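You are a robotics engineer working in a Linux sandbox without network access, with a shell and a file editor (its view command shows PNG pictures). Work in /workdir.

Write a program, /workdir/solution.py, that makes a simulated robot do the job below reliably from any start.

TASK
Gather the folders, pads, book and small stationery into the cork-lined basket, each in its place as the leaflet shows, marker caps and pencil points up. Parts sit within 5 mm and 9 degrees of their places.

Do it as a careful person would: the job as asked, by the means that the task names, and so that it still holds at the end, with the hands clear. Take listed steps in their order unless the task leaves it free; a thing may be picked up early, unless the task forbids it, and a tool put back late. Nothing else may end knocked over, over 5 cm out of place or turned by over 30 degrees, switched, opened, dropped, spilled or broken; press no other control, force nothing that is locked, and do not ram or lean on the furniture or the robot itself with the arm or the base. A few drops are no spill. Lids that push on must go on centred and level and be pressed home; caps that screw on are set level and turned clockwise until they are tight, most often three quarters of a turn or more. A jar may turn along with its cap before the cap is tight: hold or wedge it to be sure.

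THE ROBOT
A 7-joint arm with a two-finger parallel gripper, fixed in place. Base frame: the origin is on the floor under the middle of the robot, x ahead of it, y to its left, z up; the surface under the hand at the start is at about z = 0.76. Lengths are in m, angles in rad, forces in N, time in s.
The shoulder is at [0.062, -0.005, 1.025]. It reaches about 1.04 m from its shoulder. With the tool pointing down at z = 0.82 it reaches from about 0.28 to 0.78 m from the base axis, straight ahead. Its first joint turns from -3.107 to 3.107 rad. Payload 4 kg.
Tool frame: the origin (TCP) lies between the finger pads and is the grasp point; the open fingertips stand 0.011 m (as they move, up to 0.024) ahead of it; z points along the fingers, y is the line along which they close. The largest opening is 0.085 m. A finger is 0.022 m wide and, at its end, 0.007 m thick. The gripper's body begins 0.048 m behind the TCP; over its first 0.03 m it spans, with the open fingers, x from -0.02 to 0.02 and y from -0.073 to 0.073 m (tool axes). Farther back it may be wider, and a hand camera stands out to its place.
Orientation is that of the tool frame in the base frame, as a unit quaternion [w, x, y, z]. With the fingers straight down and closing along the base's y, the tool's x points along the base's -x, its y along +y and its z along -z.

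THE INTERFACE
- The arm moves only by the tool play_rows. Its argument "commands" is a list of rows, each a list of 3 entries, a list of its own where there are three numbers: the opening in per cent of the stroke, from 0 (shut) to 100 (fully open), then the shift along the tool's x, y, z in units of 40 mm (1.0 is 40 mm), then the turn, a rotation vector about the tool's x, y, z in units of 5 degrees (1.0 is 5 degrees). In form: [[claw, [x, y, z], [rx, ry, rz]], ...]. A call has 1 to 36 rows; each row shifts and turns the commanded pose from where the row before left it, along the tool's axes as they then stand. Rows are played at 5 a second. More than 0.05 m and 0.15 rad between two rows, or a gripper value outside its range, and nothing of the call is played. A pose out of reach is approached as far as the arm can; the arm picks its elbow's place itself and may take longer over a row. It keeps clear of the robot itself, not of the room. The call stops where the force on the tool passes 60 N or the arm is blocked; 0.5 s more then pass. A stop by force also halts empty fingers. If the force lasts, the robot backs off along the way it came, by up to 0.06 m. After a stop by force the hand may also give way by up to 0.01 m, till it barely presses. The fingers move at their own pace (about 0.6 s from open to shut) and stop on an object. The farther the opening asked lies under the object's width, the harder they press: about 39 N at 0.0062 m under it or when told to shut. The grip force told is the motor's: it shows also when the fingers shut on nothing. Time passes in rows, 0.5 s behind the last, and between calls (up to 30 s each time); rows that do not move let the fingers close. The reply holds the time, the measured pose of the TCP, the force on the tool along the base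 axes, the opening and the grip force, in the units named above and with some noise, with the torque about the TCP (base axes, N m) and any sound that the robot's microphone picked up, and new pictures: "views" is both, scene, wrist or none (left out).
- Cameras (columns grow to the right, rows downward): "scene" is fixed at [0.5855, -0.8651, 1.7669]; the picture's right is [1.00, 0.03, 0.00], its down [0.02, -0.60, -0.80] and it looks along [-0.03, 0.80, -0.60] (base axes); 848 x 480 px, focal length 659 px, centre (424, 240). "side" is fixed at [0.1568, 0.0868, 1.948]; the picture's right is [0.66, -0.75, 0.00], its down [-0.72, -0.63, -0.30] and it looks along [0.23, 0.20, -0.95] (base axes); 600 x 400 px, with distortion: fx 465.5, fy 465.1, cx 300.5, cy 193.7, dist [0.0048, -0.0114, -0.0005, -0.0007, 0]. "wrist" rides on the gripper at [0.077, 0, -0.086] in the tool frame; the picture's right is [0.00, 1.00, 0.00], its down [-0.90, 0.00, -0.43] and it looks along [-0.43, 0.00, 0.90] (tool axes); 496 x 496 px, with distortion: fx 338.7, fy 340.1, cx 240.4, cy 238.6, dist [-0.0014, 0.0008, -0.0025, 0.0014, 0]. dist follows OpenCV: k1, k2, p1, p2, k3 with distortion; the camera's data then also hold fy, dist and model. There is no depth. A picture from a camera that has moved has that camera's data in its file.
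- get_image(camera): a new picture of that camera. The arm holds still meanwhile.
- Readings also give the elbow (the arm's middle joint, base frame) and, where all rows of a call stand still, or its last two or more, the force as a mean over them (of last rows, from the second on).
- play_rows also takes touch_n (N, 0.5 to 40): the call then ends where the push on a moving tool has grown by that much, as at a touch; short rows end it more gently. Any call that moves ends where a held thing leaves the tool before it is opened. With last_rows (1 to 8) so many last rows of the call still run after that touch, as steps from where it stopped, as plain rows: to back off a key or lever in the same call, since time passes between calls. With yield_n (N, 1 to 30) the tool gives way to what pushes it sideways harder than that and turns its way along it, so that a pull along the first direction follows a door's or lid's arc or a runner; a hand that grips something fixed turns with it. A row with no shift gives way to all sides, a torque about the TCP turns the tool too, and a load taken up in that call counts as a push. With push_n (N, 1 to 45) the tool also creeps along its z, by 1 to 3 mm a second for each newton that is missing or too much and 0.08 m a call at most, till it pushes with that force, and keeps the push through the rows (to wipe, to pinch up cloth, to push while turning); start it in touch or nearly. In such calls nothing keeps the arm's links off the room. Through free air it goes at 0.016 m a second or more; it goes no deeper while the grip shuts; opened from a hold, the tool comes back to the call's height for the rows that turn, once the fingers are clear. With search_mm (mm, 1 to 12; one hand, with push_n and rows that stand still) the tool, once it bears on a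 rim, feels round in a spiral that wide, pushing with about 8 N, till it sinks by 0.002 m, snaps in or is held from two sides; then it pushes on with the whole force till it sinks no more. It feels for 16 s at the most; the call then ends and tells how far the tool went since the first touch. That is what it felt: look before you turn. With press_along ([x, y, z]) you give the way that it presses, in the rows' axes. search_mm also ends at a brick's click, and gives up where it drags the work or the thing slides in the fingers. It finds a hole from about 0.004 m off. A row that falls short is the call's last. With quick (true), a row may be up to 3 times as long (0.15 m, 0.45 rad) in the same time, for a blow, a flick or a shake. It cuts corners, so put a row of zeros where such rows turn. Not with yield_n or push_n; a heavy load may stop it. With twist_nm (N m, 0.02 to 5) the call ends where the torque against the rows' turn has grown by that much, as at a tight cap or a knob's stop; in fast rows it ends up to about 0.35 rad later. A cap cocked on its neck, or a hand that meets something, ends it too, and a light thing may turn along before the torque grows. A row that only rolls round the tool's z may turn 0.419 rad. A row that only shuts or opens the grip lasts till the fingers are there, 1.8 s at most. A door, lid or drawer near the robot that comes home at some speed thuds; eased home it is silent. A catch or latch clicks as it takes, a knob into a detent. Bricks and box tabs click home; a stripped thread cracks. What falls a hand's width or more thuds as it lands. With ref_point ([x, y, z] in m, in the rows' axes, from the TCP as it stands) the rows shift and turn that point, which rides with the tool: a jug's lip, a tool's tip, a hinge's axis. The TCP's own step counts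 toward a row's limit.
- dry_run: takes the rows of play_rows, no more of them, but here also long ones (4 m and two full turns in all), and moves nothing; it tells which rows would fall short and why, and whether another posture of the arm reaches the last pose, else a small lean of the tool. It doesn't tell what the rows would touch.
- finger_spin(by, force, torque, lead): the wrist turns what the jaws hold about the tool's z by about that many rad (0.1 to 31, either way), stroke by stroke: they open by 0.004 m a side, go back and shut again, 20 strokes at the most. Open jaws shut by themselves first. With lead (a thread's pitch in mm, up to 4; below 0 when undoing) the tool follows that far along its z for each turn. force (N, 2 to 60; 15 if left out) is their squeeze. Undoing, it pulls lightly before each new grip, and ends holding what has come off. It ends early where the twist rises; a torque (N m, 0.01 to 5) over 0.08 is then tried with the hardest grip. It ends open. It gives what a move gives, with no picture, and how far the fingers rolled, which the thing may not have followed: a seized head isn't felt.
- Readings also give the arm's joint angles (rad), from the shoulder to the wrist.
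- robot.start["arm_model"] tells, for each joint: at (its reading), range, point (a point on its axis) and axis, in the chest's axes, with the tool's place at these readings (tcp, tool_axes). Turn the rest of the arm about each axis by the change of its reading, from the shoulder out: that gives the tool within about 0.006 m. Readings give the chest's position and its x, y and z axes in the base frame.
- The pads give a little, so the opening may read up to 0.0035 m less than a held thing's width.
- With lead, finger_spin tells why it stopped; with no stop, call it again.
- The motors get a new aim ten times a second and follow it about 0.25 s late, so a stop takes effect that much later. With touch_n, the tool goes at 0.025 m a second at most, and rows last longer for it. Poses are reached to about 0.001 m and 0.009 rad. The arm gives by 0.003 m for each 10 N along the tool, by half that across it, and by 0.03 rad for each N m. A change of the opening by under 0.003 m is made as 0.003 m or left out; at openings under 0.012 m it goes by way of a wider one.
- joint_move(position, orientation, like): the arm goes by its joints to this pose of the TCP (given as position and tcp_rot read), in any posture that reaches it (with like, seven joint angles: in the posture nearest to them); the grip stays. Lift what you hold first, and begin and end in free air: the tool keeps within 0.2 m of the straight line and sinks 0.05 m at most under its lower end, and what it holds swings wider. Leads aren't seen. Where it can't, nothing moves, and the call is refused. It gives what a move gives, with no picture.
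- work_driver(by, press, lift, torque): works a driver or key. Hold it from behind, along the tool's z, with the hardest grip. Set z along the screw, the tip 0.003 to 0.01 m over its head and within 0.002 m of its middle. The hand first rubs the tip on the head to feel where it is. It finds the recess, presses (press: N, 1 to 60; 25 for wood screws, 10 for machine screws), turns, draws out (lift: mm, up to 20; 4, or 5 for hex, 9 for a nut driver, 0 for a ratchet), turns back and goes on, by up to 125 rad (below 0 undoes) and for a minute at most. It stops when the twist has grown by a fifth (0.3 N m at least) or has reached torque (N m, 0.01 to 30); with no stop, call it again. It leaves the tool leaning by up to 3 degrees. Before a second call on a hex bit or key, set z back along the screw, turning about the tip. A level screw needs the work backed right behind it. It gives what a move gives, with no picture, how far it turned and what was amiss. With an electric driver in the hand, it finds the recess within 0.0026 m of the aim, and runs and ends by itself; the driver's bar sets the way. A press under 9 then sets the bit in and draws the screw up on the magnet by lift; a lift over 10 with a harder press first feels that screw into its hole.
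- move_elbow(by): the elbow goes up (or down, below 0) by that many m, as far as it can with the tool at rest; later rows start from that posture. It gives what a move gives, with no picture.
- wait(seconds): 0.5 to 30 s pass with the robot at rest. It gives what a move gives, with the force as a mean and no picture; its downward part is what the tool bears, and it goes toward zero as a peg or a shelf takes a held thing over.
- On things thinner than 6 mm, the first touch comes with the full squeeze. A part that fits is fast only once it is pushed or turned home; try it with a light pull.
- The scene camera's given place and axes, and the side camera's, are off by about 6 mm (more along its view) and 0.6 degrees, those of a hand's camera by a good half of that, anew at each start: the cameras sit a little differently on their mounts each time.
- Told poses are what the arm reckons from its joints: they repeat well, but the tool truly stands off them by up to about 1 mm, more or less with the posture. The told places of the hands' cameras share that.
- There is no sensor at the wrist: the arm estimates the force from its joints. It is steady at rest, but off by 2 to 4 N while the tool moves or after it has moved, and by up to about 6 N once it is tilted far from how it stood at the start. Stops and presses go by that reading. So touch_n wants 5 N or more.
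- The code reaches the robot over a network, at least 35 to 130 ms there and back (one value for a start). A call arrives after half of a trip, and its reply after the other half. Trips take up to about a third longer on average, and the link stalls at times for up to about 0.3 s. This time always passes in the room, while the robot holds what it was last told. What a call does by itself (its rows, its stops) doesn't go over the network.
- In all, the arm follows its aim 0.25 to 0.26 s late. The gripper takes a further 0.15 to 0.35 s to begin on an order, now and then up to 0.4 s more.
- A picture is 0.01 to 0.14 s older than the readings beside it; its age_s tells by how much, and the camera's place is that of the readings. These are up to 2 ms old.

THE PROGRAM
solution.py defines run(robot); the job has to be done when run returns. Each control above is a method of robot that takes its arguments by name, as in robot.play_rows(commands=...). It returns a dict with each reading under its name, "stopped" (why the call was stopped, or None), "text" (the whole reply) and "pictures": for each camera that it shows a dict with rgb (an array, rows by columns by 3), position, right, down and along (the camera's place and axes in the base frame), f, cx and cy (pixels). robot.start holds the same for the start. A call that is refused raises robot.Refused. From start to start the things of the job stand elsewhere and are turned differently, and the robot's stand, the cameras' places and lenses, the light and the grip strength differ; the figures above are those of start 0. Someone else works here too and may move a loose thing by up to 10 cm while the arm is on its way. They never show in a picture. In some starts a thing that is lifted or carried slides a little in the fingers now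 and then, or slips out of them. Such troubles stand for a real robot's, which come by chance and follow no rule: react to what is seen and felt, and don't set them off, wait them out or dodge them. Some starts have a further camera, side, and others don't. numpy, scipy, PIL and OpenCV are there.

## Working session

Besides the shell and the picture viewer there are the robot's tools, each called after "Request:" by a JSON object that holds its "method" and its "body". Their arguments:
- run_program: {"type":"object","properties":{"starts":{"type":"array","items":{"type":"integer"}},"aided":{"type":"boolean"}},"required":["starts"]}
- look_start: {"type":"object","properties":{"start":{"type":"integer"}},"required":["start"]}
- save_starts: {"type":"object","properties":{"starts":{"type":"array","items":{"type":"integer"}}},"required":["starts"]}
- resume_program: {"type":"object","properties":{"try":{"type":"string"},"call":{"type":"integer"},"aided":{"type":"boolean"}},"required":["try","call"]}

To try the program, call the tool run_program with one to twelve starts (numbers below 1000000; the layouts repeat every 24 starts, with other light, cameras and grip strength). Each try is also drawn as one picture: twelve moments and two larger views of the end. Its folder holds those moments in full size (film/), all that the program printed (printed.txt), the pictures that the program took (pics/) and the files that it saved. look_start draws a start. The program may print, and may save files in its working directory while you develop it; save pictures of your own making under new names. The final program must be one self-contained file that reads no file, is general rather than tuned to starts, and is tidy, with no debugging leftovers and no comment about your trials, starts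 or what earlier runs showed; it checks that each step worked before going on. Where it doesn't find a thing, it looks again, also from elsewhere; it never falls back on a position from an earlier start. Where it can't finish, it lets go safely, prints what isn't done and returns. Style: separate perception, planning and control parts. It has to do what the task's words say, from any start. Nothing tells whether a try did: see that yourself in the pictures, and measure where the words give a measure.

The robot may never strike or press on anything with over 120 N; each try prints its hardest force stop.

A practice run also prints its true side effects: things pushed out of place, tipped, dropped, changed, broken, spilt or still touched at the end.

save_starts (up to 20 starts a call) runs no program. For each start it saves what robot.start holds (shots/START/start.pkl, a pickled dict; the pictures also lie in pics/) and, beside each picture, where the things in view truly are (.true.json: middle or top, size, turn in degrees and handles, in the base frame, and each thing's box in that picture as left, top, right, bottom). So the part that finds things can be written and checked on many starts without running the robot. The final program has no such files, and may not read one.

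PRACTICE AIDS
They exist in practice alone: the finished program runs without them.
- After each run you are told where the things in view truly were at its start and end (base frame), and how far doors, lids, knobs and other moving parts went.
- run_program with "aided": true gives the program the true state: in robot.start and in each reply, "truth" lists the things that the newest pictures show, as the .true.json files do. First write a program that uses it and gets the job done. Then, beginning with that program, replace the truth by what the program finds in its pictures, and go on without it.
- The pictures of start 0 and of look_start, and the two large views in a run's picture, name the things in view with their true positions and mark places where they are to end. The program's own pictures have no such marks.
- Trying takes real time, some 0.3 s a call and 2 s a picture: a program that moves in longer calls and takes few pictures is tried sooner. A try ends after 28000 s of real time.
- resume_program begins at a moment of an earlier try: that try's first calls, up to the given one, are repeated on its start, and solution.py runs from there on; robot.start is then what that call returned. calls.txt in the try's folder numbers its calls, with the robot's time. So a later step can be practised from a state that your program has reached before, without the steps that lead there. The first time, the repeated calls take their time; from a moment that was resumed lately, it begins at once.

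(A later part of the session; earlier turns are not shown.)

```bash
cd /workdir && cat dev/src/e_planning.py
```

```text
# ======================================================================================
# Planning
# ======================================================================================

ROOM = [
    Box.spanning((-1, 2), (-2, 2), (0, TABLE), "table"),
    Box.spanning((-0.02, 0.14), (-0.08, 0.08), (0, 1.12), "robot"),
    *MAST,
]
UNSEEN = Box.spanning((-1, 2), (-2, 2), (0, TABLE + 0.27), "unseen")  # as high as the tallest thing of the job
STAND_OFF = 0.075  # from where a part is looked at before it is grasped
HOVER = 0.012  # of a part's foot over the cork
RETREAT = 0.055
NARROW = 0.0125  # the least opening to which the fingers go directly
BERTH = 0.018  # kept round the hand and its load while the arm swings
COSTLY = 14  # a plan that costs more is worth a detour


@dataclass
class Grasp:
    tool: np.ndarray  # in the part's frame
    width: float
    cost: float
    short: float = 0.0  # how far the hand stops before it, to feel for the surface under the part

    @property
    def wide(self):
        return min(self.width + 0.014, FULL_OPENING)

    @property
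    def ajar(self):
        return max(self.width + 0.005, NARROW)


@dataclass
class Take:
    tool: np.ndarray  # in the part's frame, before the fingers close
    lift: float
    cost: float


@dataclass
class Spot:
    frame: np.ndarray  # the part's pose when it is let go, in the basket's frame
    rise: float  # how far above that it is held before it is lowered
    cost: float
    final: bool = True
    bow: float = 0.0  # how far the hand leans forward above a far spot, to keep the wrist within reach

    def raised(self, height):
        return shifted(self.frame, Z * height) @ turn(X * self.bow * height / self.rise)

    def withdrawn(self, grasp, length):
        """The tool's pose as it backs away from the part."""
        tool = self.frame @ grasp.tool @ pose(-Z * length)
        return pose(tool[:3, 3], rot(X * self.bow * length / RETREAT) @ tool[:3, :3])


@dataclass
class Plan:
    grasp: Grasp
    take: Take
    spot: Spot

    @property
    def cost(self):
        return self.grasp.cost + self.take.cost + self.spot.cost


def by_cost(options):
    return sorted(options, key=lambda option: option.cost)


def cheapest(options, extra_cost):
    """The best of the options once each one's extra cost is added; None if that is infinite for all."""
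    best, bound = None, np.inf
    for option in by_cost(options):
        if option.cost >= bound:
            break
        cost = option.cost + extra_cost(option)
        if cost < bound:
            best, bound = replace(option, cost=cost), cost
    return best


def tipped(towards, degrees, start=-Z):
    return start * np.cos(degrees * DEG) + towards * np.sin(degrees * DEG)


def make_grasp(tip, approach, camera_side, width, cost):
    """The grasp with the fingertips at a point, pointing one way, with the camera towards the given side."""
    across = unit(camera_side - approach * (approach @ camera_side))
    axes = np.array([across, np.cross(approach, across), approach]).T
    return Grasp(pose(tip - approach * fingertip(width), axes), width, cost)


def top_grasp(part, side, tilt, bite, width, cost, offset=0.0):
    approach = tipped(side, tilt)
    return make_grasp(X * offset + Z * (part.size[2] - bite / 2) + approach * bite / 2, approach, side, width, cost)


def flat_grasps(part):
    """By the top edge, if possible above the centre of mass, where gravity does not turn the part."""
    options = itertools.product((1, -1), range(-50, 51, 10), (0.024, 0.018, 0.013), (0, 0.04, -0.04, 0.08, -0.08))
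    for side, tilt, bite, offset in options:
        if abs(offset) < part.size[0] / 2 - 0.012:
            cost = abs(tilt - 5) / 15 + (0.024 - bite) * 300 + (side < 0) + abs(offset) * 100
            yield top_grasp(part, side * X, tilt, bite, part.size[1], cost, offset)


def sighting_grasps(part, grasp):
    """Grasps on a flat part that the hand can slide to from this one, with the camera out beyond the part's end."""
    side, end = np.sign(grasp.tool[0, 0]), part.size[0] / 2
    for tilt, bite in itertools.product(range(-30, 21, 10), (0.024, 0.018, 0.013)):
        centred = top_grasp(part, side * X, tilt, bite, grasp.width, abs(tilt) / 15 + (0.024 - bite) * 200)
        offset = side * (end + 0.03) - (centred.tool @ CAMERA_MOUNT)[0, 3]
        if abs(offset) < end - 0.024:
            yield replace(centred, tool=shifted(centred.tool, X * offset))


def pack_grasps(part):
    """By the blister's sides, in front of the card; or else across blister and card."""
    for side, tilt in itertools.product((-1, 1), range(15, 61, 5)):
        tip = Y * (0.005 - 0.011 * np.cos(tilt * DEG)) + Z * (part.depth + 0.003 + 0.011 * np.sin(tilt * DEG))
        yield make_grasp(tip, tipped(Y, tilt), side * Y, part.bodies[1].size[0], abs(tilt - 30) / 15 + (side > 0))
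    for end, side, tilt in itertools.product((-1, 1), (-1, 1), range(5, 66, 10)):
        tip, cost = X * end * 0.012 * min(1, tilt / 45) + Z * 0.042, 3 + abs(tilt - 45) / 25 + (side < 0)
        yield make_grasp(tip, tipped(-end * X, tilt), -side * end * X, part.size[1], cost)


def pen_grasps(part):
    """Across, with the camera over the end that goes up; on a bare surface with the fingertips alone, either way."""
    for tilt, (along, cost), bite in itertools.product(range(0, 36, 5), ((0.02, 0), (0.059, 2)), (7.5, 4.5)):
        approach = tipped(-Z, tilt, X)
        tip = part.middle + Z * along + approach * bite * MM
        yield make_grasp(tip, approach, Z, part.size[1], cost + abs(tilt - 25) / 10 + (7.5 - bite) * 1.5)
    for end, tilt, along in itertools.product((1, -1), (0, 10, -10, 20, -20), (0.02, 0, -0.02, 0.04, 0.059, -0.059)):
        bite = min(part.size[1] / 2, 4.5 * MM) - 0.011 * abs(np.sin(tilt * DEG))
        tip, cost = part.middle + Z * end * along + X * bite, 7 + abs(tilt) / 10 + abs(along - 0.02) * 20
        yield replace(make_grasp(tip, tipped(-end * Z, tilt, X), end * Z, part.size[1], cost), short=4 * MM)


def small_grasps(part):
    """From above, across the thickness or along the width; at a slant for a part that has fallen over."""
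    width, thickness, height = part.size
    ways = [(X, thickness, 0)] + ([(Y, width, 4)] if thickness < width < FULL_OPENING - 0.012 else [])
    for (axis, span, cost), side in itertools.product(ways, (1, -1) if part.turns == 1 else (1,)):
        for tilt, bite in itertools.product(range(-30, 31, 10), (0.025, 0.02, 0.016, 0.013)):
            if bite >= 0.02 or not cost:
                yield top_grasp(part, side * axis, tilt, bite, span, cost + abs(tilt) / 15 + (0.025 - bite) * 200)
        for tilt, bite in itertools.product((-69, -57, -45, 45, 57, 69), (2 * MM, -2 * MM)):
            approach = tipped(side * axis, tilt)
            tip = Z * (height - 0.014) + approach * bite
            yield make_grasp(tip, approach, side * axis, span, cost + 7 - bite * 500)


def grasps(part):
    """The ways to hold a part that keep it clear of the palm."""
    found = {"flat": flat_grasps, "pack": pack_grasps, "pen": pen_grasps, "small": small_grasps}[part.kind](part)
    bodies = Boxes(part.bodies)
    return [grasp for grasp in found if Boxes(hand_boxes(grasp.width)[12:]).gap_to(bodies, grasp.tool) > 3 * MM]


def spins(part):
    """The turns about its z that leave a part looking the same."""
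    return [turn(Z * angle) for angle in np.linspace(0, 2 * np.pi, part.turns or 24, endpoint=False)]


def takes(part, frame, grasp, lift):
    """The ways to get a grasp on a part that rests at a pose.

    The hand may lean sideways a little on a loose part: the part then turns to lie flat between the pads.
    """
    if not part.turns and frame[2, 2] < 0.9:
        down, rolls = frame[:3, :3].T @ -Z, np.array([0, 10, -10, 20, -20]) * DEG
        tool = turn(Z * np.arctan2(down[1], down[0])) @ grasp.tool @ pose(-Z * grasp.short)
        return [Take(turn(Z * roll) @ tool, lift, abs(roll) * 6) for roll in rolls]
    contact = pose(Z * (fingertip(grasp.width) - 5 * MM))
    rolls = np.array([0, 7, -7, 14, -14] if part.kind == "small" and part.turns else [0]) * DEG
    return [Take(spin @ grasp.tool @ contact @ turn(X * roll) @ inverse(contact), lift, abs(roll) * 20)
            for roll in rolls for spin in spins(part)]


def squared(frame):
    """The pose of a part in the rack once it is set upright in its slot; drawn out aslant, it may bind."""
    return upright(*carry(frame, Z * 0.015), yaw_of(frame)) @ pose(-Z * 0.015)


def seatings(part):
    """The spots in its pocket at which a part may be let go: seated, a little short, or leaning forward."""
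    found = []
    for short in np.array([0, 2, 4, 6, 9, 12, 15, 18]) * MM:
        if part.depth - short >= (0.005 if part.kind == "small" else 0.02):
            found.append((short * 200, pose(Z * short)))
            if part.kind == "flat":
                found.append((short * 200 + 0.4, pose(Z * short, rot(X * 0.5 * DEG))))
    if part.turns == 1 and part.kind != "flat":
        for lean, sunk in itertools.product(np.arange(4, 25, 2) * DEG, np.array([16, 13, 10, 8, 6.5, 5, 4]) * MM):
            fits = part.size[1] * np.cos(lean) + sunk * np.tan(lean) < part.mouth[3] - 2 * MM
            if fits and part.depth / 3 < sunk < part.depth:
                foot = Y * sunk * np.tan(lean) / 2 + Z * (part.depth - sunk + part.size[1] / 2 * np.sin(lean))
                found.append((lean / DEG / 6 + (part.depth - sunk) * 300, pose(foot, rot(X * lean))))
    spots = [Spot(part.seat @ end @ spin, HOVER + part.depth - end[2, 3], cost)
             for cost, end in found for spin in spins(part)]
    if part.kind == "flat":
        spots += [replace(spot, cost=spot.cost + bow / 2, bow=bow * DEG) for spot in spots[:6] for bow in (2.5, 5)]
    return spots


class Planner:
    """Chooses grasps and ways that keep the arm, the hand and its load clear of everything known."""

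    LIFTS = {"rack": 0.045, "pen rest": 0.03, None: 0.03}

    def __init__(self, kinematics, scene):
        self.kinematics, self.scene = kinematics, scene

    def obstacles(self, without=()):
        return Boxes(ROOM + self.scene.boxes(without) + ([UNSEEN] if self.scene.ground is None else []))

    def follow(self, poses, joints):
        """The joint angles at the end of a path of poses, or None if it leaves the arm's reach."""
        for tool in poses:
            joints = self.kinematics.solve(tool, joints) if joints is not None else None
        return joints

    def station_cost(self, tools, hand, obstacles):
        """What it costs to go through these poses, for narrow gaps and a strained arm; infinite if impossible."""
        room = Boxes.WIDE
        for tool in tools:
            room = min(room, hand.gap_to(obstacles, tool))
            if room < 0.5 * MM:
                return np.inf
        joints = self.kinematics.posture(tools[0])
        strain = 0
        for tool in tools:
            joints = self.follow([tool], joints)
            if joints is None:
                return np.inf
            room = min(room, self.kinematics.clearance(joints, obstacles) - 0.01)
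            strain = max(strain, self.kinematics.strain(joints))
        return np.inf if room < 0.5 * MM else strain + 8 * max(0, 1 - room / (5 * MM)) ** 2

    def best_take(self, part, frame, grasp, lift, obstacles):
        hand = Boxes(hand_boxes(grasp.wide))

        def cost(take):
            tool = frame @ take.tool
            backs = [tool @ pose(-Z * back) for back in (0, 0.02, 0.045, STAND_OFF)]
            return self.station_cost(backs + [shifted(tool, Z * lift / 2), shifted(tool, Z * lift)], hand, obstacles)

        return cheapest(takes(part, frame, grasp, lift), cost)

    def best_spot(self, grasp, spots, obstacles):
        hand = Boxes(hand_boxes(grasp.ajar))

        def cost(spot):
            tools = [spot.withdrawn(grasp, back) for back in (0, 0.02, RETREAT)]
            tools += [spot.raised(spot.rise / k) @ grasp.tool for k in (2, 1)]
            return self.station_cost(self.scene.at["basket"] @ np.array(tools), hand, obstacles)

        return cheapest(spots, cost)

    def plans(self, part, frame, candidates, spots):
        """Ways to take a part from a pose to one of the spots, the best first."""
        obstacles, found = self.obstacles(without=[part]), []
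        lift = self.LIFTS[self.scene.holder(part)]
        for grasp in by_cost(candidates):
            found = by_cost(found)
            while found and found[0].cost <= grasp.cost:
                yield found.pop(0)
            take = self.best_take(part, frame, grasp, lift, obstacles)
            spot = take and self.best_spot(grasp, spots, obstacles)
            if spot:
                found.append(Plan(grasp, take, spot))
        yield from by_cost(found)

    def detours(self, part):
        """Ways to put a part down where it can be taken better than where it is, at the cost of both legs."""
        if part.kind == "flat" or self.scene.holder(part) == "pen rest":
            return
        obstacles, frame = self.obstacles(without=[part]), self.scene.at[part]
        lift = self.LIFTS[self.scene.holder(part)]
        firsts = [grasp for grasp in by_cost(grasps(part)) if self.best_take(part, frame, grasp, lift, obstacles)]
        seated = [(grasp, self.best_spot(grasp, seatings(part), obstacles)) for grasp in grasps(part)]
        lasts = by_cost(replace(grasp, cost=grasp.cost + spot.cost) for grasp, spot in seated if spot)[:6]
        for parking in self.parkings(part) if firsts else []:
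            there = self.scene.at["basket"] @ parking.frame
            onward = ((grasp, self.best_take(part, there, grasp, self.LIFTS[None], obstacles)) for grasp in lasts)
            cost = next((grasp.cost + take.cost for grasp, take in onward if take and take.cost < 2), None)
            if cost is not None:
                yield from itertools.islice(self.plans(part, frame, firsts[:12], [replace(parking, cost=cost)]), 1)

    def parkings(self, part):
        """Spots where a part can be put down: its own place in its holder, or clear ones on the table."""
        scene, to_basket = self.scene, inverse(self.scene.at["basket"])
        if part.kind in ("flat", "pen"):
            home = to_basket @ scene.at[part.holder] @ part.home
            return [Spot(home @ spin, self.LIFTS[part.holder], 0, final=False) for spin in spins(part)]
        ticks = np.arange(-0.6, 0.6, 0.02)
        points = np.array([(x, y, TABLE) for x in ticks for y in ticks]) + scene.at["basket"][:3, 3] * [1, 1, 0]
        points = points[scene.ground.find_simplex(points[:, :2]) >= 0]
        gaps = Boxes(ROOM[1:] + scene.boxes(without=[part])).distances(points).min(1) - part.size[0] / 2
        chosen = []
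        for k in np.argsort(-gaps):
            if gaps[k] > 0.008 and all(np.linalg.norm(points[k] - other) > 0.035 for other in chosen):
                chosen.append(points[k])
        return [Spot(to_basket @ upright(*point, yaw), HOVER, rank / 10, final=False)
                for rank, point in enumerate(chosen[:15]) for yaw in np.arange(0, 360, 30) * DEG]

    def choose(self, part, tool, joints, opening):
        """The best plan for a part that has free ways from where the arm is; None if there is none."""
        frame = self.scene.at[part]

        def first_open(plans):
            for plan in itertools.islice(plans, 40):
                grasping = frame @ plan.take.tool
                lifted, hold = shifted(grasping, Z * plan.take.lift), inverse(plan.grasp.tool)
                there = self.routes(tool, joints, grasping @ pose(-Z * STAND_OFF), (opening, plan.grasp.wide))
                onward = self.routes(lifted, None, self.hover(plan.spot, hold), (plan.grasp.width,) * 2, part, hold)
                if any(there) and any(onward):
                    return plan
            return None

        direct = first_open(self.plans(part, frame, grasps(part), seatings(part)))
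        if direct and direct.cost < COSTLY:
            return direct
        detour = first_open(self.detours(part))
        return detour if detour and (not direct or detour.cost < direct.cost) else direct

    def hover(self, spot, hold, lowered=0.0):
        """The tool's pose with the held part over a spot."""
        return self.scene.at["basket"] @ spot.raised(spot.rise - lowered) @ inverse(hold)

    def standing(self, part, grasp):
        """A pose on the cork before its slot at which a held flat part can stand, and a sighting grasp there."""
        hand, obstacles = Boxes(hand_boxes(grasp.ajar)), self.obstacles(without=[part])
        slots = [other.mouth for other in STEPS if other.kind == "flat" and other.mouth[1] <= part.mouth[1]]
        for _, middle, _, breadth in slots:
            frame = self.scene.at["basket"] @ pose((part.mouth[0], middle - breadth / 2 - 8 * MM, 0))
            if Boxes(part.bodies).gap_to(obstacles, shifted(frame, Z * HOVER)) < MM:
                break
            tools = [shifted(frame @ grasp.tool, Z * 2 * HOVER), frame @ grasp.tool]
            sighting = cheapest(sighting_grasps(part, grasp),
                                lambda other: self.station_cost(tools + [frame @ other.tool], hand, obstacles))
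            if sighting:
                return frame, sighting
        return None, None

    def nudge(self, part):
        """The tool's pose with one fingertip on a leaning part's top, and the shift that sets the part upright.

        The farther a part leans, the farther its foot has slid the other way, and the top must get over the foot.
        """
        seat, top = self.scene.seat(part), carry(self.scene.at[part], Z * part.size[2])
        lean = self.scene.lean(part, self.scene.at[part])
        back = -lean - unit(lean) * max(0, np.linalg.norm(lean) - 6 * MM) / 2
        options = []
        for heading, tilt, aside in itertools.product(range(90, 450, 180 if part.kind == "flat" else 45),
                                                      (0, 8, -8, 16, -16, 24, -24), (0, -3, 3, -6, 6, -8, 8)):
            side = seat[:3, :3] @ rot(Z * heading * DEG) @ X
            touch = make_grasp(top, tipped(side, tilt), side, NARROW, abs(tilt) / 8 + abs(aside) / 3)
            options.append(replace(touch, tool=touch.tool @ pose((aside * MM, NARROW / 2 + 3.5 * MM, 0))))
        hand, obstacles = Boxes(hand_boxes(NARROW)), self.obstacles(without=[part])
        stops = (-MM * Z, back - MM * Z, back + 0.025 * Z, 0.025 * Z)
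        best = cheapest(options, lambda o: self.station_cost([shifted(o.tool, by) for by in stops], hand, obstacles))
        return (best.tool, back) if best else None

    def routes(self, start, joints, goal, openings, part=None, hold=None):
        """Ways to a pose, the lowest first: straight up, across by the joints, straight down.

        Each is the pose at which to leave off rising, and the postures of the way across, at whose end the
        fingers change from one opening to the other. In the last ways one joint moves before or after the rest.
        """
        if self.follow([start], joints) is None and (eased := self.kinematics.posture(start)) is not None:
            joints = eased
        goal_joints = self.kinematics.posture(goal)
        if joints is None or goal_joints is None:
            return
        load = [body.at(hold) for body in part.bodies] if part else []
        leaving, arriving = (Boxes(hand_boxes(opening) + load) for opening in openings)
        obstacles = self.obstacles(without=[part])
        for height in TABLE + np.array([0, 0.09, 0.13, 0.18, 0.22, 0.245, 0.265, 0.3, 0.36]):
            ends = [list(itertools.islice(tops, 2)) for tops in (
                self.raised(start, joints, leaving, height, obstacles),
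                self.unflipped(self.raised(goal, goal_joints, arriving, height, obstacles), goal))]
            for (top, first), (_, last) in itertools.product(*ends):
                if self.is_free(first, last, leaving, obstacles):
                    yield top, [first, last]
                    break
        for (top, first), (_, last), alone in itertools.product(*ends, np.eye(7, dtype=bool)[[1, 0, 2, 6, 4]]):
            for corner in (np.where(alone, last, first), np.where(alone, first, last)):
                if self.is_free(first, corner, leaving, obstacles) and self.is_free(corner, last, leaving, obstacles):
                    yield top, [first, corner, last]

    def is_free(self, first, last, moving, obstacles):
        return all(moving.gap_to(obstacles, self.kinematics.forward(joints)) > BERTH
                   and self.kinematics.clearance(joints, obstacles) > BERTH
                   for joints in np.linspace(first, last, int(np.abs(last - first).max() / 0.04) + 2))

    def passes(self, start, end, moving, obstacles):
        """Tells whether a straight move keeps a little way off everything, or no nearer than it begins."""
        room, (distance, angle), done = moving.gap_to(obstacles, start), gap(start, end), 0
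        least, length = min(room - 0.5 * MM, 3 * MM), distance + 0.25 * angle
        while done < length and room > least:
            done += max(room, 0) + 2 * MM
            room = moving.gap_to(obstacles, between(start, end, min(1, done / length)))
        return room > least

    def raised(self, tool, joints, moving, height, obstacles):
        """Poses and joints after rising till all is above a height."""
        if moving.lowest(tool) >= height:
            yield tool, joints
            return
        farthest = max(0.72, self.kinematics.stretch(tool))
        for top in self.eased(tool, moving.lowest(tool)):
            top = shifted(top, Z * (height - moving.lowest(top)))
            if self.kinematics.stretch(top) < farthest and moving.gap_to(obstacles, top) > BERTH:
                if self.passes(tool, top, moving, obstacles):
                    last = self.follow(subdivide(tool, top, 0.02, 0.1), joints)
                    if last is not None:
                        yield top, last

    def eased(self, tool, foot):
        """A pose, then ones that bring the wrist to an easier reach: drawn in or out, tipped, or leant sideways.

        The hand leans about a point at the height of its load's foot, so that the load stays in its lane.
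        """
        inwards = unit((self.kinematics.shoulder - tool[:3, 3]) * [1, 1, 0])
        sideways = unit(tool[:3, 1] * [1, 1, 0])
        edgewise, sideways = (way * np.sign(way @ inwards) for way in (np.cross(sideways, Z), sideways))
        reaches = (0.05, 0.1, 0.15, 0.22, 0.3) if self.kinematics.stretch(tool) > 0.45 else (-0.06, -0.12)
        pulls = [0 * Z] + [way * reach for reach in reaches for way in (inwards, edgewise)]
        for tip, pull in itertools.product(np.array([0, 12, 24]) * DEG, pulls):
            yield pose(tool[:3, 3] + pull, rot(np.cross(Z, edgewise) * tip) @ tool[:3, :3])
        pivot = pose((*tool[:2, 3], foot))
        for lean, reach in itertools.product(np.array([8, 14, 20, 26]) * DEG, (0, 0.05, 0.1, -0.05)):
            yield shifted(pivot @ turn(np.cross(Z, sideways) * lean) @ inverse(pivot) @ tool, edgewise * reach)

    def unflipped(self, tops, goal):
        """The poses and joints over a goal, with an upturned wrist put right where the way down allows it."""
        for top, joints in tops:
            if abs(joints[4]) > self.kinematics.UPTURNED_WRIST:
                joints = self.kinematics.posture(top)
                if self.follow(subdivide(top, goal, 0.02, 0.1), joints) is None:
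                    continue
            yield top, joints

    def refuge(self, tool):
        """An easy pose high over the table, on the side where the tool is."""
        heading = rot(Z * np.clip(np.arctan2(tool[1, 3], tool[0, 3]), -0.9, 0.6))
        return pose(heading @ X * 0.5 + Z * (TABLE + 0.52), heading @ rot(Y * -25 * DEG) @ TOOL_DOWN)

    def outlooks(self, target, distance, heading=None, tilt=0):
        """Tool poses from which the camera looks at a point, the nearest to what was asked first."""
        heading = np.arctan2(target[1], target[0]) if heading is None else heading
        options = itertools.product((1, 1.2, 0.85, 1.45), (0, -12, 12, -25, -38), (0, 30, -30, 70, -70))
        hand, obstacles = Boxes(hand_boxes(FULL_OPENING)), self.obstacles()
        for scale, more, aside in sorted(options, key=lambda o: abs(o[0] - 1) * 4 + abs(o[1]) / 15 + abs(o[2]) / 40):
            side = rot(Z * (heading + aside * DEG)) @ X
            along, right = tipped(-side, tilt + more), np.cross(side, Z)
            camera = pose(target - along * distance * scale, np.array([right, np.cross(along, right), along]).T)
            tool = camera @ inverse(CAMERA_MOUNT)
            if hand.gap_to(obstacles, tool) > 0.02 and self.kinematics.posture(tool) is not None:
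                yield tool
```

```bash
cd /workdir && cat dev/src/d3_scene.py && cat dev/src/g_scout.py
```

```text
# ======================================================================================
# Perception: where the things are
# ======================================================================================

ON_TABLE = (0.01, 0.01, 1e-4, 1e-4, 1e-4, 0.15)
ASKEW = (0.01, 0.01, 0.003, 0.05, 0.05, 0.15)
ALL_ROUND = np.arange(0, 360, 2) * DEG
MOST_LEAN = 6.5 * MM  # at a part's top; its middle is then some 3.5 mm from its place


class Scene:
    """What is known of the things' poses, by fixture name or by part."""

    def __init__(self):
        self.at = {}
        self.placed = set()
        self.ground = None  # the stretch of table on which the things were found

    def seat(self, part):
        return self.at["basket"] @ part.seat

    def put_in(self, part):
        self.at[part] = self.seat(part)
        self.placed.add(part)

    def lean(self, part, frame):
        """How far the top of a part at this pose is from over its pocket; along a slot does not count."""
        seat = self.seat(part)
        offset = carry(inverse(seat) @ frame, Z * part.size[2])
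        return seat[:3, :3] @ (offset * [part.kind != "flat", 1, 0])

    def leans(self, part, frame, strictness=1.0):
        return part.kind in ("flat", "pen") and np.linalg.norm(self.lean(part, frame)) > MOST_LEAN * strictness

    def move(self, thing, frame):
        """Notes a thing's new pose; what stands in it goes along."""
        for part in self.members(thing):
            self.at[part] = frame @ inverse(self.at[thing]) @ self.at[part]
        self.at[thing] = frame

    def members(self, fixture):
        if fixture == "basket":
            return [part for part in STEPS if part in self.placed]
        return [part for part in STEPS if self.holder(part) == fixture]

    def holder(self, part):
        """The rack or the pen rest, if the part is in its place there."""
        if part in self.at and part.holder in self.at:
            home = self.at[part.holder] @ part.home
            offset = carry(self.at[part], part.middle) - carry(home, part.middle)
            if np.linalg.norm(offset) < 0.03 and abs(offset[2]) < 5 * MM:
                return part.holder
        return None

    def boxes_of(self, thing):
        return [box.at(self.at[thing]) for box in (FIXTURES[thing] if thing in FIXTURES else thing.bodies)]

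    def boxes(self, without=()):
        return [box for thing in self.at if thing not in without for box in self.boxes_of(thing)]

    def doubles(self, part):
        """The boxes of the other parts that look just like this one."""
        alike = [other for other in PENCILS if part in PENCILS and other is not part and other in self.at]
        return [other.bodies[0].grown(3 * MM).at(self.at[other]) for other in alike]

    def hiders(self, without=()):
        """The boxes that may hide a thing from the camera."""
        return [box for box in self.boxes(without) if box.name != "rail"]


def points_inside(piece):
    corners = piece.corners[np.linspace(0, len(piece.corners) - 1, 12).astype(int)]
    middle = piece.corners.mean(0)
    return np.vstack([middle + share * (corners - middle) for share in (0.3, 0.7)])


def points_round(low, high, height, count=6):
    """Points on a level rectangle."""
    xs, ys = np.linspace(low[0], high[0], count), np.linspace(low[1], high[1], count)
    return np.array([(x, y, height) for x in xs for y in ys if x in xs[[0, -1]] or y in ys[[0, -1]]])


def colour_marks(part, frame):
    """Marks for a part's colours, and against the same colours before and behind it."""
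    marks = []
    for piece in part.shape.pieces:
        inside = points_inside(piece)
        if part in RACKED:  # only their tops can be seen
            inside[:, 2] = np.maximum(inside[:, 2], part.size[2] - (0.03 if piece.colour != "white" else 0))
        inside = carry(frame, inside)
        beside = np.vstack([inside[::2] + Y * 0.016, inside[1::2] - Y * 0.016])
        marks += [(piece.colour, 1, inside), (piece.colour, -0.7, beside)]
    return marks


def best_of(fits):
    return max(fits, key=Fit.merit, default=Fit(np.eye(4), 0, 0))


def best_fit(shape, guesses, views, freedom, hiders=lambda guess: (), reaches=(8, 4, 2), **options):
    return best_of(fit_shape(shape, guess, views, freedom, hiders(guess), reaches, **options) for guess in guesses)


def search_basket(scene, views, centre, reach, yaws=ALL_ROUND):
    """Finds the basket by the pattern of the pockets in its cork, and by what stands in it."""
    patterns = [Pattern([], [], BASKET.borders)]
    for kinds in (("flat",), ("pack", "small"), ("pen",)):
        empty = [part for part in STEPS if part.kind in kinds and part not in scene.placed]
        patterns += [pockets(empty)] if empty else []
    marks = []
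    for pattern in patterns:
        edges = pattern.outline(None, 0.02)
        marks += [(RELIEF, side, edges.points - side * 4 * MM * edges.normals) for side in (1, -1)]
    for part in scene.placed:
        marks += [(colour, weight / 4, points) for colour, weight, points in colour_marks(part, part.seat)]
    guesses = [frame for _, frame in scan(views, marks, np.r_[centre[:2], CORK_TOP], reach, yaws, keep=6)]

    def contents(guess):
        return [body.at(guess @ part.seat).grown(2 * MM) for part in scene.placed for body in part.bodies]

    freedom = (0.01, 0.01, 0.0005 if scene.placed else 0.005, 0.002, 0.002, 0.05)
    return best_fit(BASKET, guesses, views, freedom, contents)


def calibrate(scene, views, basket):
    """The error of the camera's mount, from views of the basket; also gives the basket's pose."""
    step, basket = np.zeros(12), upright(*basket[:2, 3], CORK_TOP, yaw_of(basket))
    apparent = [search_basket(scene, [view], basket[:3, 3], 0.05, yaws_from(basket, -6, 6, 1)).frame for view in views]
    for reach, tolerance in ((3, 10), (5, 1.25), (2, 0.7), (2, 0.7)):
        sightings = [find_edges(view, BASKET, frame, reach) for view, frame in zip(views, apparent)]

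        def misses(trial):
            frame, mount = basket @ twist(trial[6:]), twist(trial[:6])
            return np.concatenate([s.misses(frame, s.view.told @ mount) for s in sightings])

        weights = np.concatenate([s.weights for s in sightings])
        freedom = [0.03] * 3 + [0.06] * 3 + [0.05, 0.05, 0.0003, 0.001, 0.001, 0.1]
        step = solve_robustly(misses, weights, freedom, tolerance, step)
        apparent = [basket @ twist(step[6:])] * len(views)
        for view in views:
            view.adjust(twist(step[:6]), (1, 1, 1))
    support = np.sum(np.abs(misses(step)) < 1) / max(1, sum(s.expected for s in sightings))
    return twist(step[:6]), Fit(basket @ twist(step[6:]), support, len(weights))


def colour_gains(views, basket):
    """Factors for red, green and blue that give the cork its usual colour."""
    edges = Pattern(BASKET.rectangles).outline(None, 0.01)
    cork = carry(basket, edges.points - 4 * MM * edges.normals)
    samples = []
    for view in views:
        pixels = view.project(cork)
        samples.append(view.sample(view.raw, pixels[None])[0][view.shows(pixels)])
    return CORK_RGB / np.median(np.vstack(samples), axis=0)


def fit_holder(fixture, parts, views, guesses):
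    """Fits the rack or the pen rest by the parts that are still in it."""
    def members(guess):
        bodies = [body.grown(-0.4 * MM).at(guess @ part.home) for part in parts for body in part.bodies]
        return bodies + [FIXTURES["rack"][0].at(guess)] if fixture == "rack" else []

    return best_fit(Assembly((part.shape, part.home) for part in parts), guesses, views, ON_TABLE, members)


def search_holder(fixture, parts, views, centre, reach, yaws):
    """Finds the rack or the pen rest; where it is along its parts shows least, so that is tried out last."""
    marks = [mark for part in parts for mark in colour_marks(part, part.home)]
    guesses = [frame for _, frame in scan(views, marks, np.r_[centre[:2], TABLE], reach, yaws, keep=4)]
    rough = fit_holder(fixture, parts, views, guesses).frame
    return fit_holder(fixture, parts, views, [rough @ pose(X * shift) for shift in np.arange(-28, 29, 7) * MM])


def search_leaflet(views, centre, reach, yaws):
    def border(inset):
        sheet = points_round((-0.21 + inset, inset), (0.21 - inset, 0.3 - inset), 0, 9)
        return carry(LEAFLET_LEAN, sheet[:, [0, 2, 1]])

    marks = [("paper", 1, border(6 * MM)), ("paper", -1, border(-10 * MM))]
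    guesses = [frame for _, frame in scan(views, marks, np.r_[centre[:2], TABLE], reach, yaws, step=6 * MM)]
    return best_fit(LEAFLET, guesses, views, (0.02, 0.02, 0.003, 0.02, 1e-4, 0.1), reaches=(14, 8, 4, 3))


def search_part(scene, part, views, centre, reach, rest=np.eye(4), level=TABLE):
    """Finds a part that rests in the given way on a level surface."""
    piece = max(part.shape.pieces, key=lambda p: np.ptp(p.corners, axis=0).prod())
    corners = carry(rest, piece.corners)
    low, high, top = corners.min(0) - 7 * MM, corners.max(0) + 7 * MM, corners[:, 2].max()
    telling = part.shape.pieces if part.kind == "pen" else [piece]
    marks = [(p.colour, 1, carry(rest, points_inside(p))) for p in telling]
    marks.append((piece.colour, -1, points_round(low, high, top * 0.8)))
    if piece.colour == "orange":  # much like the table, but brighter
        lid, ring = points_round(low / 4, high / 4, top, 3), points_round(low, high, top)
        marks += [(key, sign, points) for key in ("bright orange", RELIEF) for sign, points in ((1, lid), (-1, ring))]
    if rest[2, 2] < 0.9:
        yaws = np.arange(0, 360, 4) * DEG
    else:
        yaws = np.arange(0, 360 / max(part.turns, 2), 10) * DEG if part.turns else [0.0]
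    others, bodies = Boxes(scene.boxes(without=[part, "pen rest"])), Boxes(part.bodies)
    places = [frame @ rest for _, frame in scan(views, marks, np.r_[centre[:2], level], reach, yaws, keep=8)]
    guesses = [frame for frame in places if bodies.gap_to(others, frame) > -4 * MM][:4]
    if part in STAPLERS and rest[2, 2] > 0.9:
        guesses += [frame @ turn(Z * np.pi) for frame in guesses]
    fits = [best_fit(part.shape, guesses, views, freedom, lambda guess: scene.hiders([part]), pivot=inverse(rest))
            for freedom in ([ON_TABLE, ASKEW] if part in PENS else [ON_TABLE])]
    return fits[-1] if fits[-1].support > fits[0].support + 0.1 else fits[0]


def search_dropped(scene, part, views, centre):
    """Finds a part that may have been moved or may have fallen, standing or lying."""
    lying = [pose(Z * part.size[1] / 2) @ turn(X * side * np.pi / 2) @ pose(-part.middle) for side in (1, -1)]
    rests = {"flat": [], "pen": lying[:1]}.get(part.kind, [np.eye(4)] + lying[:2 if part.turns == 1 else 1])
    levels = [TABLE]
    for fixture, level in (("basket", CORK_TOP), ("pen rest", TABLE + 0.015), ("rack", TABLE + 0.035)):
        if fixture in scene.at and Boxes(scene.boxes_of(fixture)).distances(np.array([centre])).min() < 0.06:
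            levels.append(level)
    fits = [search_part(scene, part, views, centre, 0.2, rest, level) for rest in rests for level in levels]
    return best_of(fits)


def track_basket(scene, views):
    """The basket's pose, if the views show it about where it was."""
    hiders = [box.grown(1.5 * MM) for box in scene.hiders(without=["basket"])]
    return fit_shape(BASKET, scene.at["basket"], views, (0.003, 0.003, 1e-5, 1e-5, 1e-5, 0.01), hiders, (6, 3, 2))


def track_part(scene, part, views, spin=0 * Z):
    """A part's pose, if the views show it about where it was, but for a given turn."""
    frame, pivot = scene.at[part] @ turn(spin), np.eye(4)
    if scene.holder(part) == "rack":
        freedom = (0.0005, 0.001, 0.0003, 2 * DEG, 1e-4, 0.03)
    elif frame[2, 2] < 0.9:
        freedom, pivot = ON_TABLE, pose(part.middle, frame[:3, :3].T)
    else:
        freedom = (0.005, 0.005, 0.0003, 1e-4, 1e-4, 0.1 if part.turns else 1e-4)
    return fit_shape(part.shape, frame, views, freedom, scene.hiders([part]), (14, 7, 3, 2), pivot, 0.3)


def track_seated(scene, part, views):
    """The pose of a part in its pocket, where a slender one may lean."""
    pivot, leans = pose(Z * part.depth / 2), [0 * Z]
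    freedom = (0.0015, 0.0015, 0.0005, 0.01, 0.01, 0.03 if part.turns else 1e-4)
    if part.kind == "flat":
        leans += [X * lean * DEG for lean in (-4, -2, 2, 4)]
        freedom = (0.0015, 0.0007, 0.0003, 0.03, 0.002, 0.01)
    elif part.kind == "pen":
        leans += [rot(Z * heading * DEG) @ X * 4 * DEG for heading in range(0, 360, 45)]
        freedom = (0.001, 0.001, 0.0003, 0.03, 0.03, 1e-4)
    guesses = [scene.seat(part) @ pivot @ turn(lean) @ inverse(pivot) for lean in leans]
    hiders = scene.hiders([part])
    fits = [fit_shape(part.shape, guess, views, freedom, hiders, (10, 5, 2), pivot, 0.3) for guess in guesses]
    return best_of(fit for fit in fits if np.linalg.norm(scene.lean(part, fit.frame)) < 0.02)


def shows_seated(part, fit):
    """An empty pocket lends the outline of a small part more support than that of a slender one."""
    return fit.holds(0.6 if part.kind == "small" else 0.42)


def slide_of(part, view, frame):
    """How far a folder or pad that stands on the cork is from this pose, along its width, seen from over its end.

    A pad's foot shows against the cork. The papers in a folder look dark grey from above and pale from the end.
    """
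    end, outward = np.sign(carry(inverse(frame), view.eye)[0]), np.arange(-45, 30, 0.25) * MM
    width, height = PAPERS if part in FOLDERS else (part.size[0], 0)
    lines = [np.outer(end * (width / 2 + outward), X) + [0, aside * MM, height] for aside in (-0.4, 0, 0.4)]
    rgb = view.sample(view.rgb, view.project(carry(frame, np.array(lines)))).mean(0) + 1

    def around(values, before, after):
        return np.convolve(values, np.repeat([after, 0, before], [9, 1, 9]), "valid")

    if part in FOLDERS:
        grey = np.clip(5 * (rgb.min(1) + 20) / (rgb.max(1) + 20) - 2.6, 0, 1)
        step = around(np.log(rgb.sum(1) + 60), -1, 1) * around(grey, 1, 1) ** 3
    else:
        step = around(np.maximum(0.2 - np.linalg.norm(unit(rgb) - unit(CORK_RGB), axis=1), 0), -1, 1)
    return end * outward[9 + np.argmax(step)]


def facing(views, point, count=2):
    """The views that have a point nearest to their middle."""
    return sorted(views, key=lambda view: np.linalg.norm(view.project(point) - view.centre))[:count]


class Scout:
    """Goes looking for things and notes them in the scene."""

    SURVEY = [(-0.38, 0.02), (-0.12, -0.18), (0.17, -0.18), (0.44, -0.15), (0.38, 0.1)]  # in the basket's frame
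    WIDER_SURVEY = [(-0.35, -0.2), (0.6, -0.05), (0.3, -0.3), (-0.45, 0.2), (0.05, 0.25), (0.0, -0.3)]
    ASIDE = [(0.06, 0.06, 0), (-0.06, -0.06, 0), (0.1, -0.1, 0), (-0.1, 0.1, 0)]

    def __init__(self, pilot, scene):
        self.pilot, self.scene = pilot, scene

    def find_basket(self):
        for azimuth in np.array([20, -20, 55, 0, 40, -50, 85]) * DEG:
            centre = rot(Z * azimuth) @ X * 0.55 + Z * CORK_TOP
            views = self.pilot.view_of(centre, 0.5)
            found = search_basket(self.scene, views, centre, 0.25) if views else None
            if found and found.holds(0.75, 200) and self.calibrate(views, found.frame):
                return
        raise Trouble("the basket was not found")

    def calibrate(self, views, basket):
        """Learns the camera's mount and colour cast from views round the basket."""
        middle = basket[:3, 3]
        azimuth = np.arctan2(middle[1], middle[0])
        for roll in np.array([-90, 0, 90]) * DEG:
            tool = pose((*middle[:2], TABLE + 0.31), rot(Z * (azimuth + roll)) @ TOOL_DOWN)
            if any(self.pilot.ways(tool)):
                self.pilot.go(tool)
                views.append(self.pilot.look())
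        views += self.pilot.view_of(middle, 0.4, azimuth + np.pi, 35)
        mount, found = calibrate(self.scene, views, basket)
        trace("calibrate", mount=np.r_[mount[:3, 3], rotvec(mount)] * 1000, fit=found)  #DEV
        if found.holds(0.75):
            self.pilot.mount, self.pilot.gains = mount, colour_gains(views, found.frame)
            self.scene.at["basket"] = found.frame
        return found.holds(0.75)

    def survey(self, wanted):
        """Looks over the table, and farther afield if need be, until the wanted things are all found."""
        scene, views = self.scene, []
        for spots in [self.SURVEY] + [[spot] for spot in self.WIDER_SURVEY]:
            for spot in spots:
                views += self.pilot.view_of(carry(scene.at["basket"], (*spot, 0)), 0.45)
            wanted = [thing for thing in wanted if not (views and self.find(thing, views))]
            if not wanted:
                break
        return not wanted

    def find(self, thing, views):
        """Searches views of the table for a thing, and tells whether it was found."""
        scene, basket = self.scene, self.scene.at["basket"]
        if thing == "leaflet":
            found = search_leaflet(views, carry(basket, (0.35, 0.2, 0)), 0.25, yaws_from(basket, -50, 50, 3))
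            good, parts = found.holds(0.55), []
        elif thing in FIXTURES:
            centre = carry(basket, X * (-0.36 if thing == "rack" else 0.34))
            parts = [part for part in STEPS if part.holder == thing]
            found = search_holder(thing, parts, facing(views, centre), centre, 0.25, yaws_from(basket, 30, 150, 2))
            good = found.holds(0.4)
        else:
            found = search_part(scene, thing, views, carry(basket, (0.1, -0.1, 0)), 0.55)
            good, parts = found.holds(0.4, 40), []
        trace(_nm(thing), fit=found)  #DEV
        if good:
            scene.at.update({thing: found.frame} | {part: found.frame @ part.home for part in parts})
        return good

    def find_again(self, part):
        """Looks for a part round where it was last known: in its pocket, in its holder, then anywhere."""
        scene = self.scene
        spots = carry(scene.at["basket"], [(*spot, 0) for spot in self.SURVEY + self.WIDER_SURVEY])
        if part in scene.at:
            centre = carry(scene.at[part], part.middle)
            if np.linalg.norm((centre - scene.seat(part)[:3, 3])[:2]) < 0.025 and self.inspect(part):
                scene.placed.add(part)
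                return
            if self.look_round(part, centre, self.ASIDE):
                return
            spots = sorted(spots, key=lambda spot: np.linalg.norm(spot - centre))
        if part.kind == "small" and self.survey([part]):
            return
        if part.kind == "flat" or not any(self.look_round(part, spot, self.ASIDE[:2]) for spot in spots):
            raise Lost("it was not found")

    def look_round(self, part, centre, asides):
        """Takes more and more views about a point till the part is found, and tells whether it was."""
        views = []
        for aside in asides:
            views += self.pilot.view_of(centre + aside, 0.36)
            if len(views) > 1 and (self.find_in_holder(part, views) or self.find_loose(part, views, centre)):
                return True
        return False

    def find_in_holder(self, part, views):
        scene, holder = self.scene, self.scene.holder(part)
        if holder is None:
            return False
        frame, members = scene.at[holder], scene.members(holder)
        found = search_holder(holder, members, views, frame[:3, 3], 0.15, yaws_from(frame, -50, 50, 2))
        trace(holder, fit=found, was=frame)  #DEV
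        if found.holds(0.38, 50) and found.support > fit_holder(holder, members, views, [frame]).support + 0.12:
            scene.move(holder, found.frame)
        leans = (0, 2, -2, 4, -4) if holder == "rack" else (0,)
        found = best_of(track_part(scene, part, views, X * lean * DEG) for lean in leans)
        trace(part.name, fit=found, was=scene.at[part])  #DEV
        if found.holds(0.45):
            scene.at[part] = found.frame
        return found.holds(0.45)

    def find_loose(self, part, views, centre):
        for view in views:
            view.leave_out(self.scene.doubles(part))
        found = search_dropped(self.scene, part, views, centre)
        trace(part.name, fit=found, was=self.scene.at.get(part))  #DEV
        if found.holds(0.5, 40):
            self.scene.at[part] = found.frame
        return found.holds(0.5, 40)

    def orient(self, part):
        """Looks at a stapler from the side, where hinge and jaw differ most. Tells whether it was seen."""
        scene, frame, views, found = self.scene, self.scene.at[part], [], None
        outer = np.sign(frame[:3, 1] @ (frame - scene.at["basket"])[:3, 3])
        for side, aside in itertools.product((outer, -outer), (0, 40)):
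            views += self.pilot.view_of(carry(frame, part.middle), 0.24, yaw_of(frame) + side * (90 + aside) * DEG, 45)
            if views:
                other, found = sorted((track_part(scene, part, views, Z * spin) for spin in (0, np.pi)), key=Fit.merit)
                trace("orient", fit=found, other=other.support, was=frame)  #DEV
                if found.count >= 40 and (found.support < 0.3 or found.support > other.support + 0.15):
                    break
        if found and found.holds(0.5):
            scene.at[part] = found.frame
        return found is None or found.holds(0.5)

    def sees_basket(self):
        """Tells whether the basket is about where it was, for all that the camera shows from here."""
        scene = self.scene
        found = track_basket(scene, [self.pilot.look()])
        trace("basket", fit=found, was=scene.at["basket"])  #DEV
        if found.count < 100:
            return True
        if found.support < 0.45 or max(np.divide(gap(found.frame, scene.at["basket"]), (4 * MM, 1.5 * DEG))) > 1:
            return False
        scene.move("basket", between(scene.at["basket"], found.frame, found.count / (found.count + 900)))
        return True

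    def find_basket_again(self):
        """Looks for the basket round where it was, and returns how far it has moved."""
        scene, basket, views = self.scene, self.scene.at["basket"], []
        for aside in ((0.06, -0.08, 0), (-0.06, -0.08, 0), (0.15, 0, 0), (-0.15, 0, 0)):
            views += self.pilot.view_of(carry(basket, aside), 0.48)
            if len(views) > 1:
                found = search_basket(scene, views, basket[:3, 3], 0.15, yaws_from(basket, -50, 50, 2))
                trace("basket", fit=found, was=basket)  #DEV
                if found.holds(0.7, 80):
                    scene.move("basket", shifted(found.frame, Z * (basket[2, 3] - found.frame[2, 3])))
                    return gap(basket, scene.at["basket"])[0]
        raise Trouble("the basket was not found again")

    def view_from_front(self, target, distance, aside, tilt):
        return self.pilot.view_of(target, distance, yaw_of(self.scene.at["basket"]) + (90 + aside) * DEG, -tilt)

    def overview(self):
        points = carry(self.scene.at["basket"], [(x, -0.02, 0.06) for x in (-0.07, 0.07)])
        return [view for point in points for view in self.view_from_front(point, 0.34, 0, 10)]

    def inspect(self, part):
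        """Looks closely at a part's pocket, and tells whether the part is in it."""
        scene, views = self.scene, []
        top = carry(scene.seat(part), Z * part.size[2])
        for aside, tilt in ((35, 20), (-35, 20), (0, 0)):
            views += self.view_from_front(top, 0.26, aside, tilt)
            if len(views) > 1:
                found = track_seated(scene, part, views)
                trace("inspect", fit=found, part=part.name, lean=scene.at["basket"][:3, :3].T @ scene.lean(part, found.frame) * 1000)  #DEV
                if shows_seated(part, found):
                    scene.at[part] = found.frame if scene.leans(part, found.frame) else scene.seat(part)
                    return True
        return False
```

```bash
cd /workdir && cat dev/t68.py && cat dev/t63.py && cat dev/final.py && cat dev/sum.py && ls runs 2>/dev/null | tail -5; ls
```

```text
from env import *
import re
for d in sorted(sum([glob.glob(f'/workdir/runs/{a}*') for a in sys.argv[1:]],[]),key=lambda d:int(d.split('start')[1])):
    R=Run(d.split('/')[-1]);n=len(R.log)-1
    if not R.marks: continue
    B=R.scene(n+1).at['basket'];tr=open(R.d+'/trace.txt').read().split('\n');ins=None
    for l in tr:
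        m=re.match(r'\s*(\d+) inspect.*part (\w+ pencil) lean',l)
        if m: ins=int(m[1])
        m=re.match(r'\s*(\d+) NOTE nudge part (\w+ pencil) met (\w+) at (\S+)',l)
        if not m: continue
        i=int(m[1]);p=PART[m[2]];S=B@p.seat;g=carry(S,p.middle);f=inverse(S)@R.fits(ins)['inspect'][0]
        def tru(j):
            ts=[t for t in things(R.log[j][2]) if t['name']=='pencil' and np.linalg.norm(np.array(t['centre'])-g)<.014]
            return '(%4.1f %4.1f t%d)'%(*(B[:3,:3].T@(ts[0]['centre']-g)*1000)[:2],ts[0]['tilt']) if ts else '?'
        k=i+(2 if m[3]=='True' else 1);T0,T1=[inverse(S)@toolpose(R.reading(j)) for j in (k-1,k)]
        print(d.split('/')[-1][4:].replace('start',''),m[2][0],'fit foot %4.1f %4.1f mid %4.1f %4.1f top %5.1f %5.1f'%(*f[:2,3]*1000,*carry(f,p.middle)[:2]*1000,*carry(f,2*p.middle)[:2]*1000),'true',tru(ins),m[3][0],'on',tru(k-1),'drag %5.1f %5.1f'%tuple((T1-T0)[:2,3]*1000),tru(k),tru(k+1),tru(k+3),'tilt %.0f'%np.degrees(np.arccos(-T0[2,2])))
from env import *
# pencil offsets over a run: when they change
for d in sorted(sum([glob.glob(f'/workdir/runs/{a}*') for a in sys.argv[1:]],[]),key=lambda d:int(d.split('start')[1])):
    R=Run(d.split('/')[-1]);n=len(R.log)-1;B=R.scene(n+1).at['basket'];out=[]
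    for p in PENCILS:
        g=carry(B@p.seat,Z*p.size[2]/2);last=None;ev=[]
        for i,(c,k,o) in enumerate(R.log):
            ts=[t for t in things(o) if t['name']=='pencil' and np.linalg.norm(np.array(t['centre'])-g)<.012]
            if not ts: continue
            e=(B[:3,:3].T@(ts[0]['centre']-g)*1000)[:2];pt=R.part(i)
            if last is None and R.reading(i)['grip_width']<0.011: continue
            if last is None or np.linalg.norm(e-last)>1.8:
                ev.append('%d%s(%.0f %.0f t%d)'%(i,'' if last is None else ':'+(pt.name[:7] if pt else 'rev'),*e,ts[0].get('tilt')));last=e
        out.append(' '.join(ev))
    print(d.split('/')[-1][4:],'L',out[0],'| R',out[1])
from env import *
# final.py runs: end truth against the seats (basket pose from the program's last estimate), from rec (aided)
for d in sorted(sum([glob.glob(f'/workdir/runs/{a}*') for a in sys.argv[1:]],[]),key=lambda d:int(d.split('start')[1])):
    R=Run(d.split("/")[-1])
    if not R.marks: continue
    n=len(R.log)-1;sc=R.scene(n+1);B=sc.at['basket'];out=[];seen={}
    for c,k,o in R.log[::-1]:
        for p in sc.placed:
            if p in seen: continue
            g=carry(B@p.seat,Z*p.size[2]/2);ts=[t for t in things(o) if np.linalg.norm(np.array(t['centre'])-g)<.018 and abs(t['size'][0]-p.size[0])<.004 or abs(max(t['size'])-p.size[2])<.003 and p.kind=='pen' and np.linalg.norm(np.array(t['centre'])-g)<.018]
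            if ts: seen[p]=(B[:3,:3].T@(ts[0]['centre']-g)*1000,ts[0].get('tilt'))
    for p in STEPS:
        if p in seen:
            e,t=seen[p]
            if p.name=='grey charger': e[2]-=9.5
            if np.linalg.norm(e)>3.2 or t>1: out.append('%s (%.0f %.0f %.0f) t%d'%(p.name,*e,t))
        elif p in sc.placed and p.name not in('teal charger','glue stick','pink cube','staple box'): out.append(p.name+' ???')
    print(d.split('/')[-1],len(sc.placed),'; '.join(out))
import sys,glob,re
# sum.py run : the unusual lines of each trace
for d in sorted(glob.glob(f'/workdir/runs/{sys.argv[1]}*'),key=lambda d:int(d.split('start')[1])):
    try: L=open(d+'/trace.txt').read().splitlines()
    except FileNotFoundError: print(d,'no trace');continue
    print('#',d.split('/')[-1],[l for l in L if '====' in l][-1:]);part='';shown=0;last=None
    for i,l in enumerate(L):
        if '====' in l: part=l.split('==== ')[1].split(' t=')[0]
        odd=any(k in l for k in ('TROUBLE','REFUSED','reach why','NOTE')) or ('STOP' in l and 'as much as' not in l) or ('insert' in l and 'True' in l)
        if odd and shown<int(sys.argv[2] if len(sys.argv)>2 else 6):
            shown+=1
            if 'TROUBLE' in l and i-1!=last: print('     ',L[i-1][:110])
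            print('  ',part,'|',re.sub(r' force \S+ \S+ \S+','',l)[:120]);last=i
024_start19
024_start22
024_start23
025_start22
026_start22
dev
pics
runs
shots
solution.py
start0
```

```bash
cd /workdir/dev && python3 t68.py 02 01 2>&1 | cut -c1-220 | head -80; sed -n 1,167p src/c2_things.py | grep -n -i "pencil\|marker"
```

```text
0 l fit foot  0.2 -0.3 mid  0.2  4.5 top   0.2   9.3 true (-0.9  4.6 t3) T on (-0.9 -1.0 t1) drag  -0.1  -0.6 (-0.9 -1.0 t1) ? ? tilt 0
2 r fit foot -0.1  0.6 mid  3.7 -1.8 top   7.6  -4.2 true ( 3.8 -2.3 t3) T on (-0.4  0.6 t0) drag   0.3   0.1 (-0.4  0.6 t0) ? ? tilt 0
Traceback (most recent call last):
  File "/workdir/dev/t68.py", line 4, in <module>
    R=Run(d.split('/')[-1]);n=len(R.log)-1
  File "/workdir/dev/env.py", line 40, in __init__
    s.d=rundir(r);s.log=pickle.load(open(s.d+'/rec.pkl','rb'));s.snap=pickle.load(open(s.d+'/snap.pkl','rb'));s.marks=sorted(k for k in s.snap if isinstance(k,int))
                                    ~~~~^^^^^^^^^^^^^^^^^^^^^
FileNotFoundError: [Errno 2] No such file or directory: '/workdir/runs/023_start12/rec.pkl'
69:def marker(colour, u, place):
72:    return Part(f"{colour} marker", (16, 16, 136), shape, (u, -45.8, 18.9), 38.5, "pen", on_rest(place, 136, 23), 0)
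75:def pencil(name, u, place):
123:    pencil("left pencil", 98.1, 40),
124:    pencil("right pencil", 138.1, -40),
125:    marker("red", 68.1, 0),
126:    marker("green", 105.1, -80),
127:    marker("blue", 142.1, 80),
147:PENCILS = [part for part in PENS if part.name.endswith("pencil")]
```

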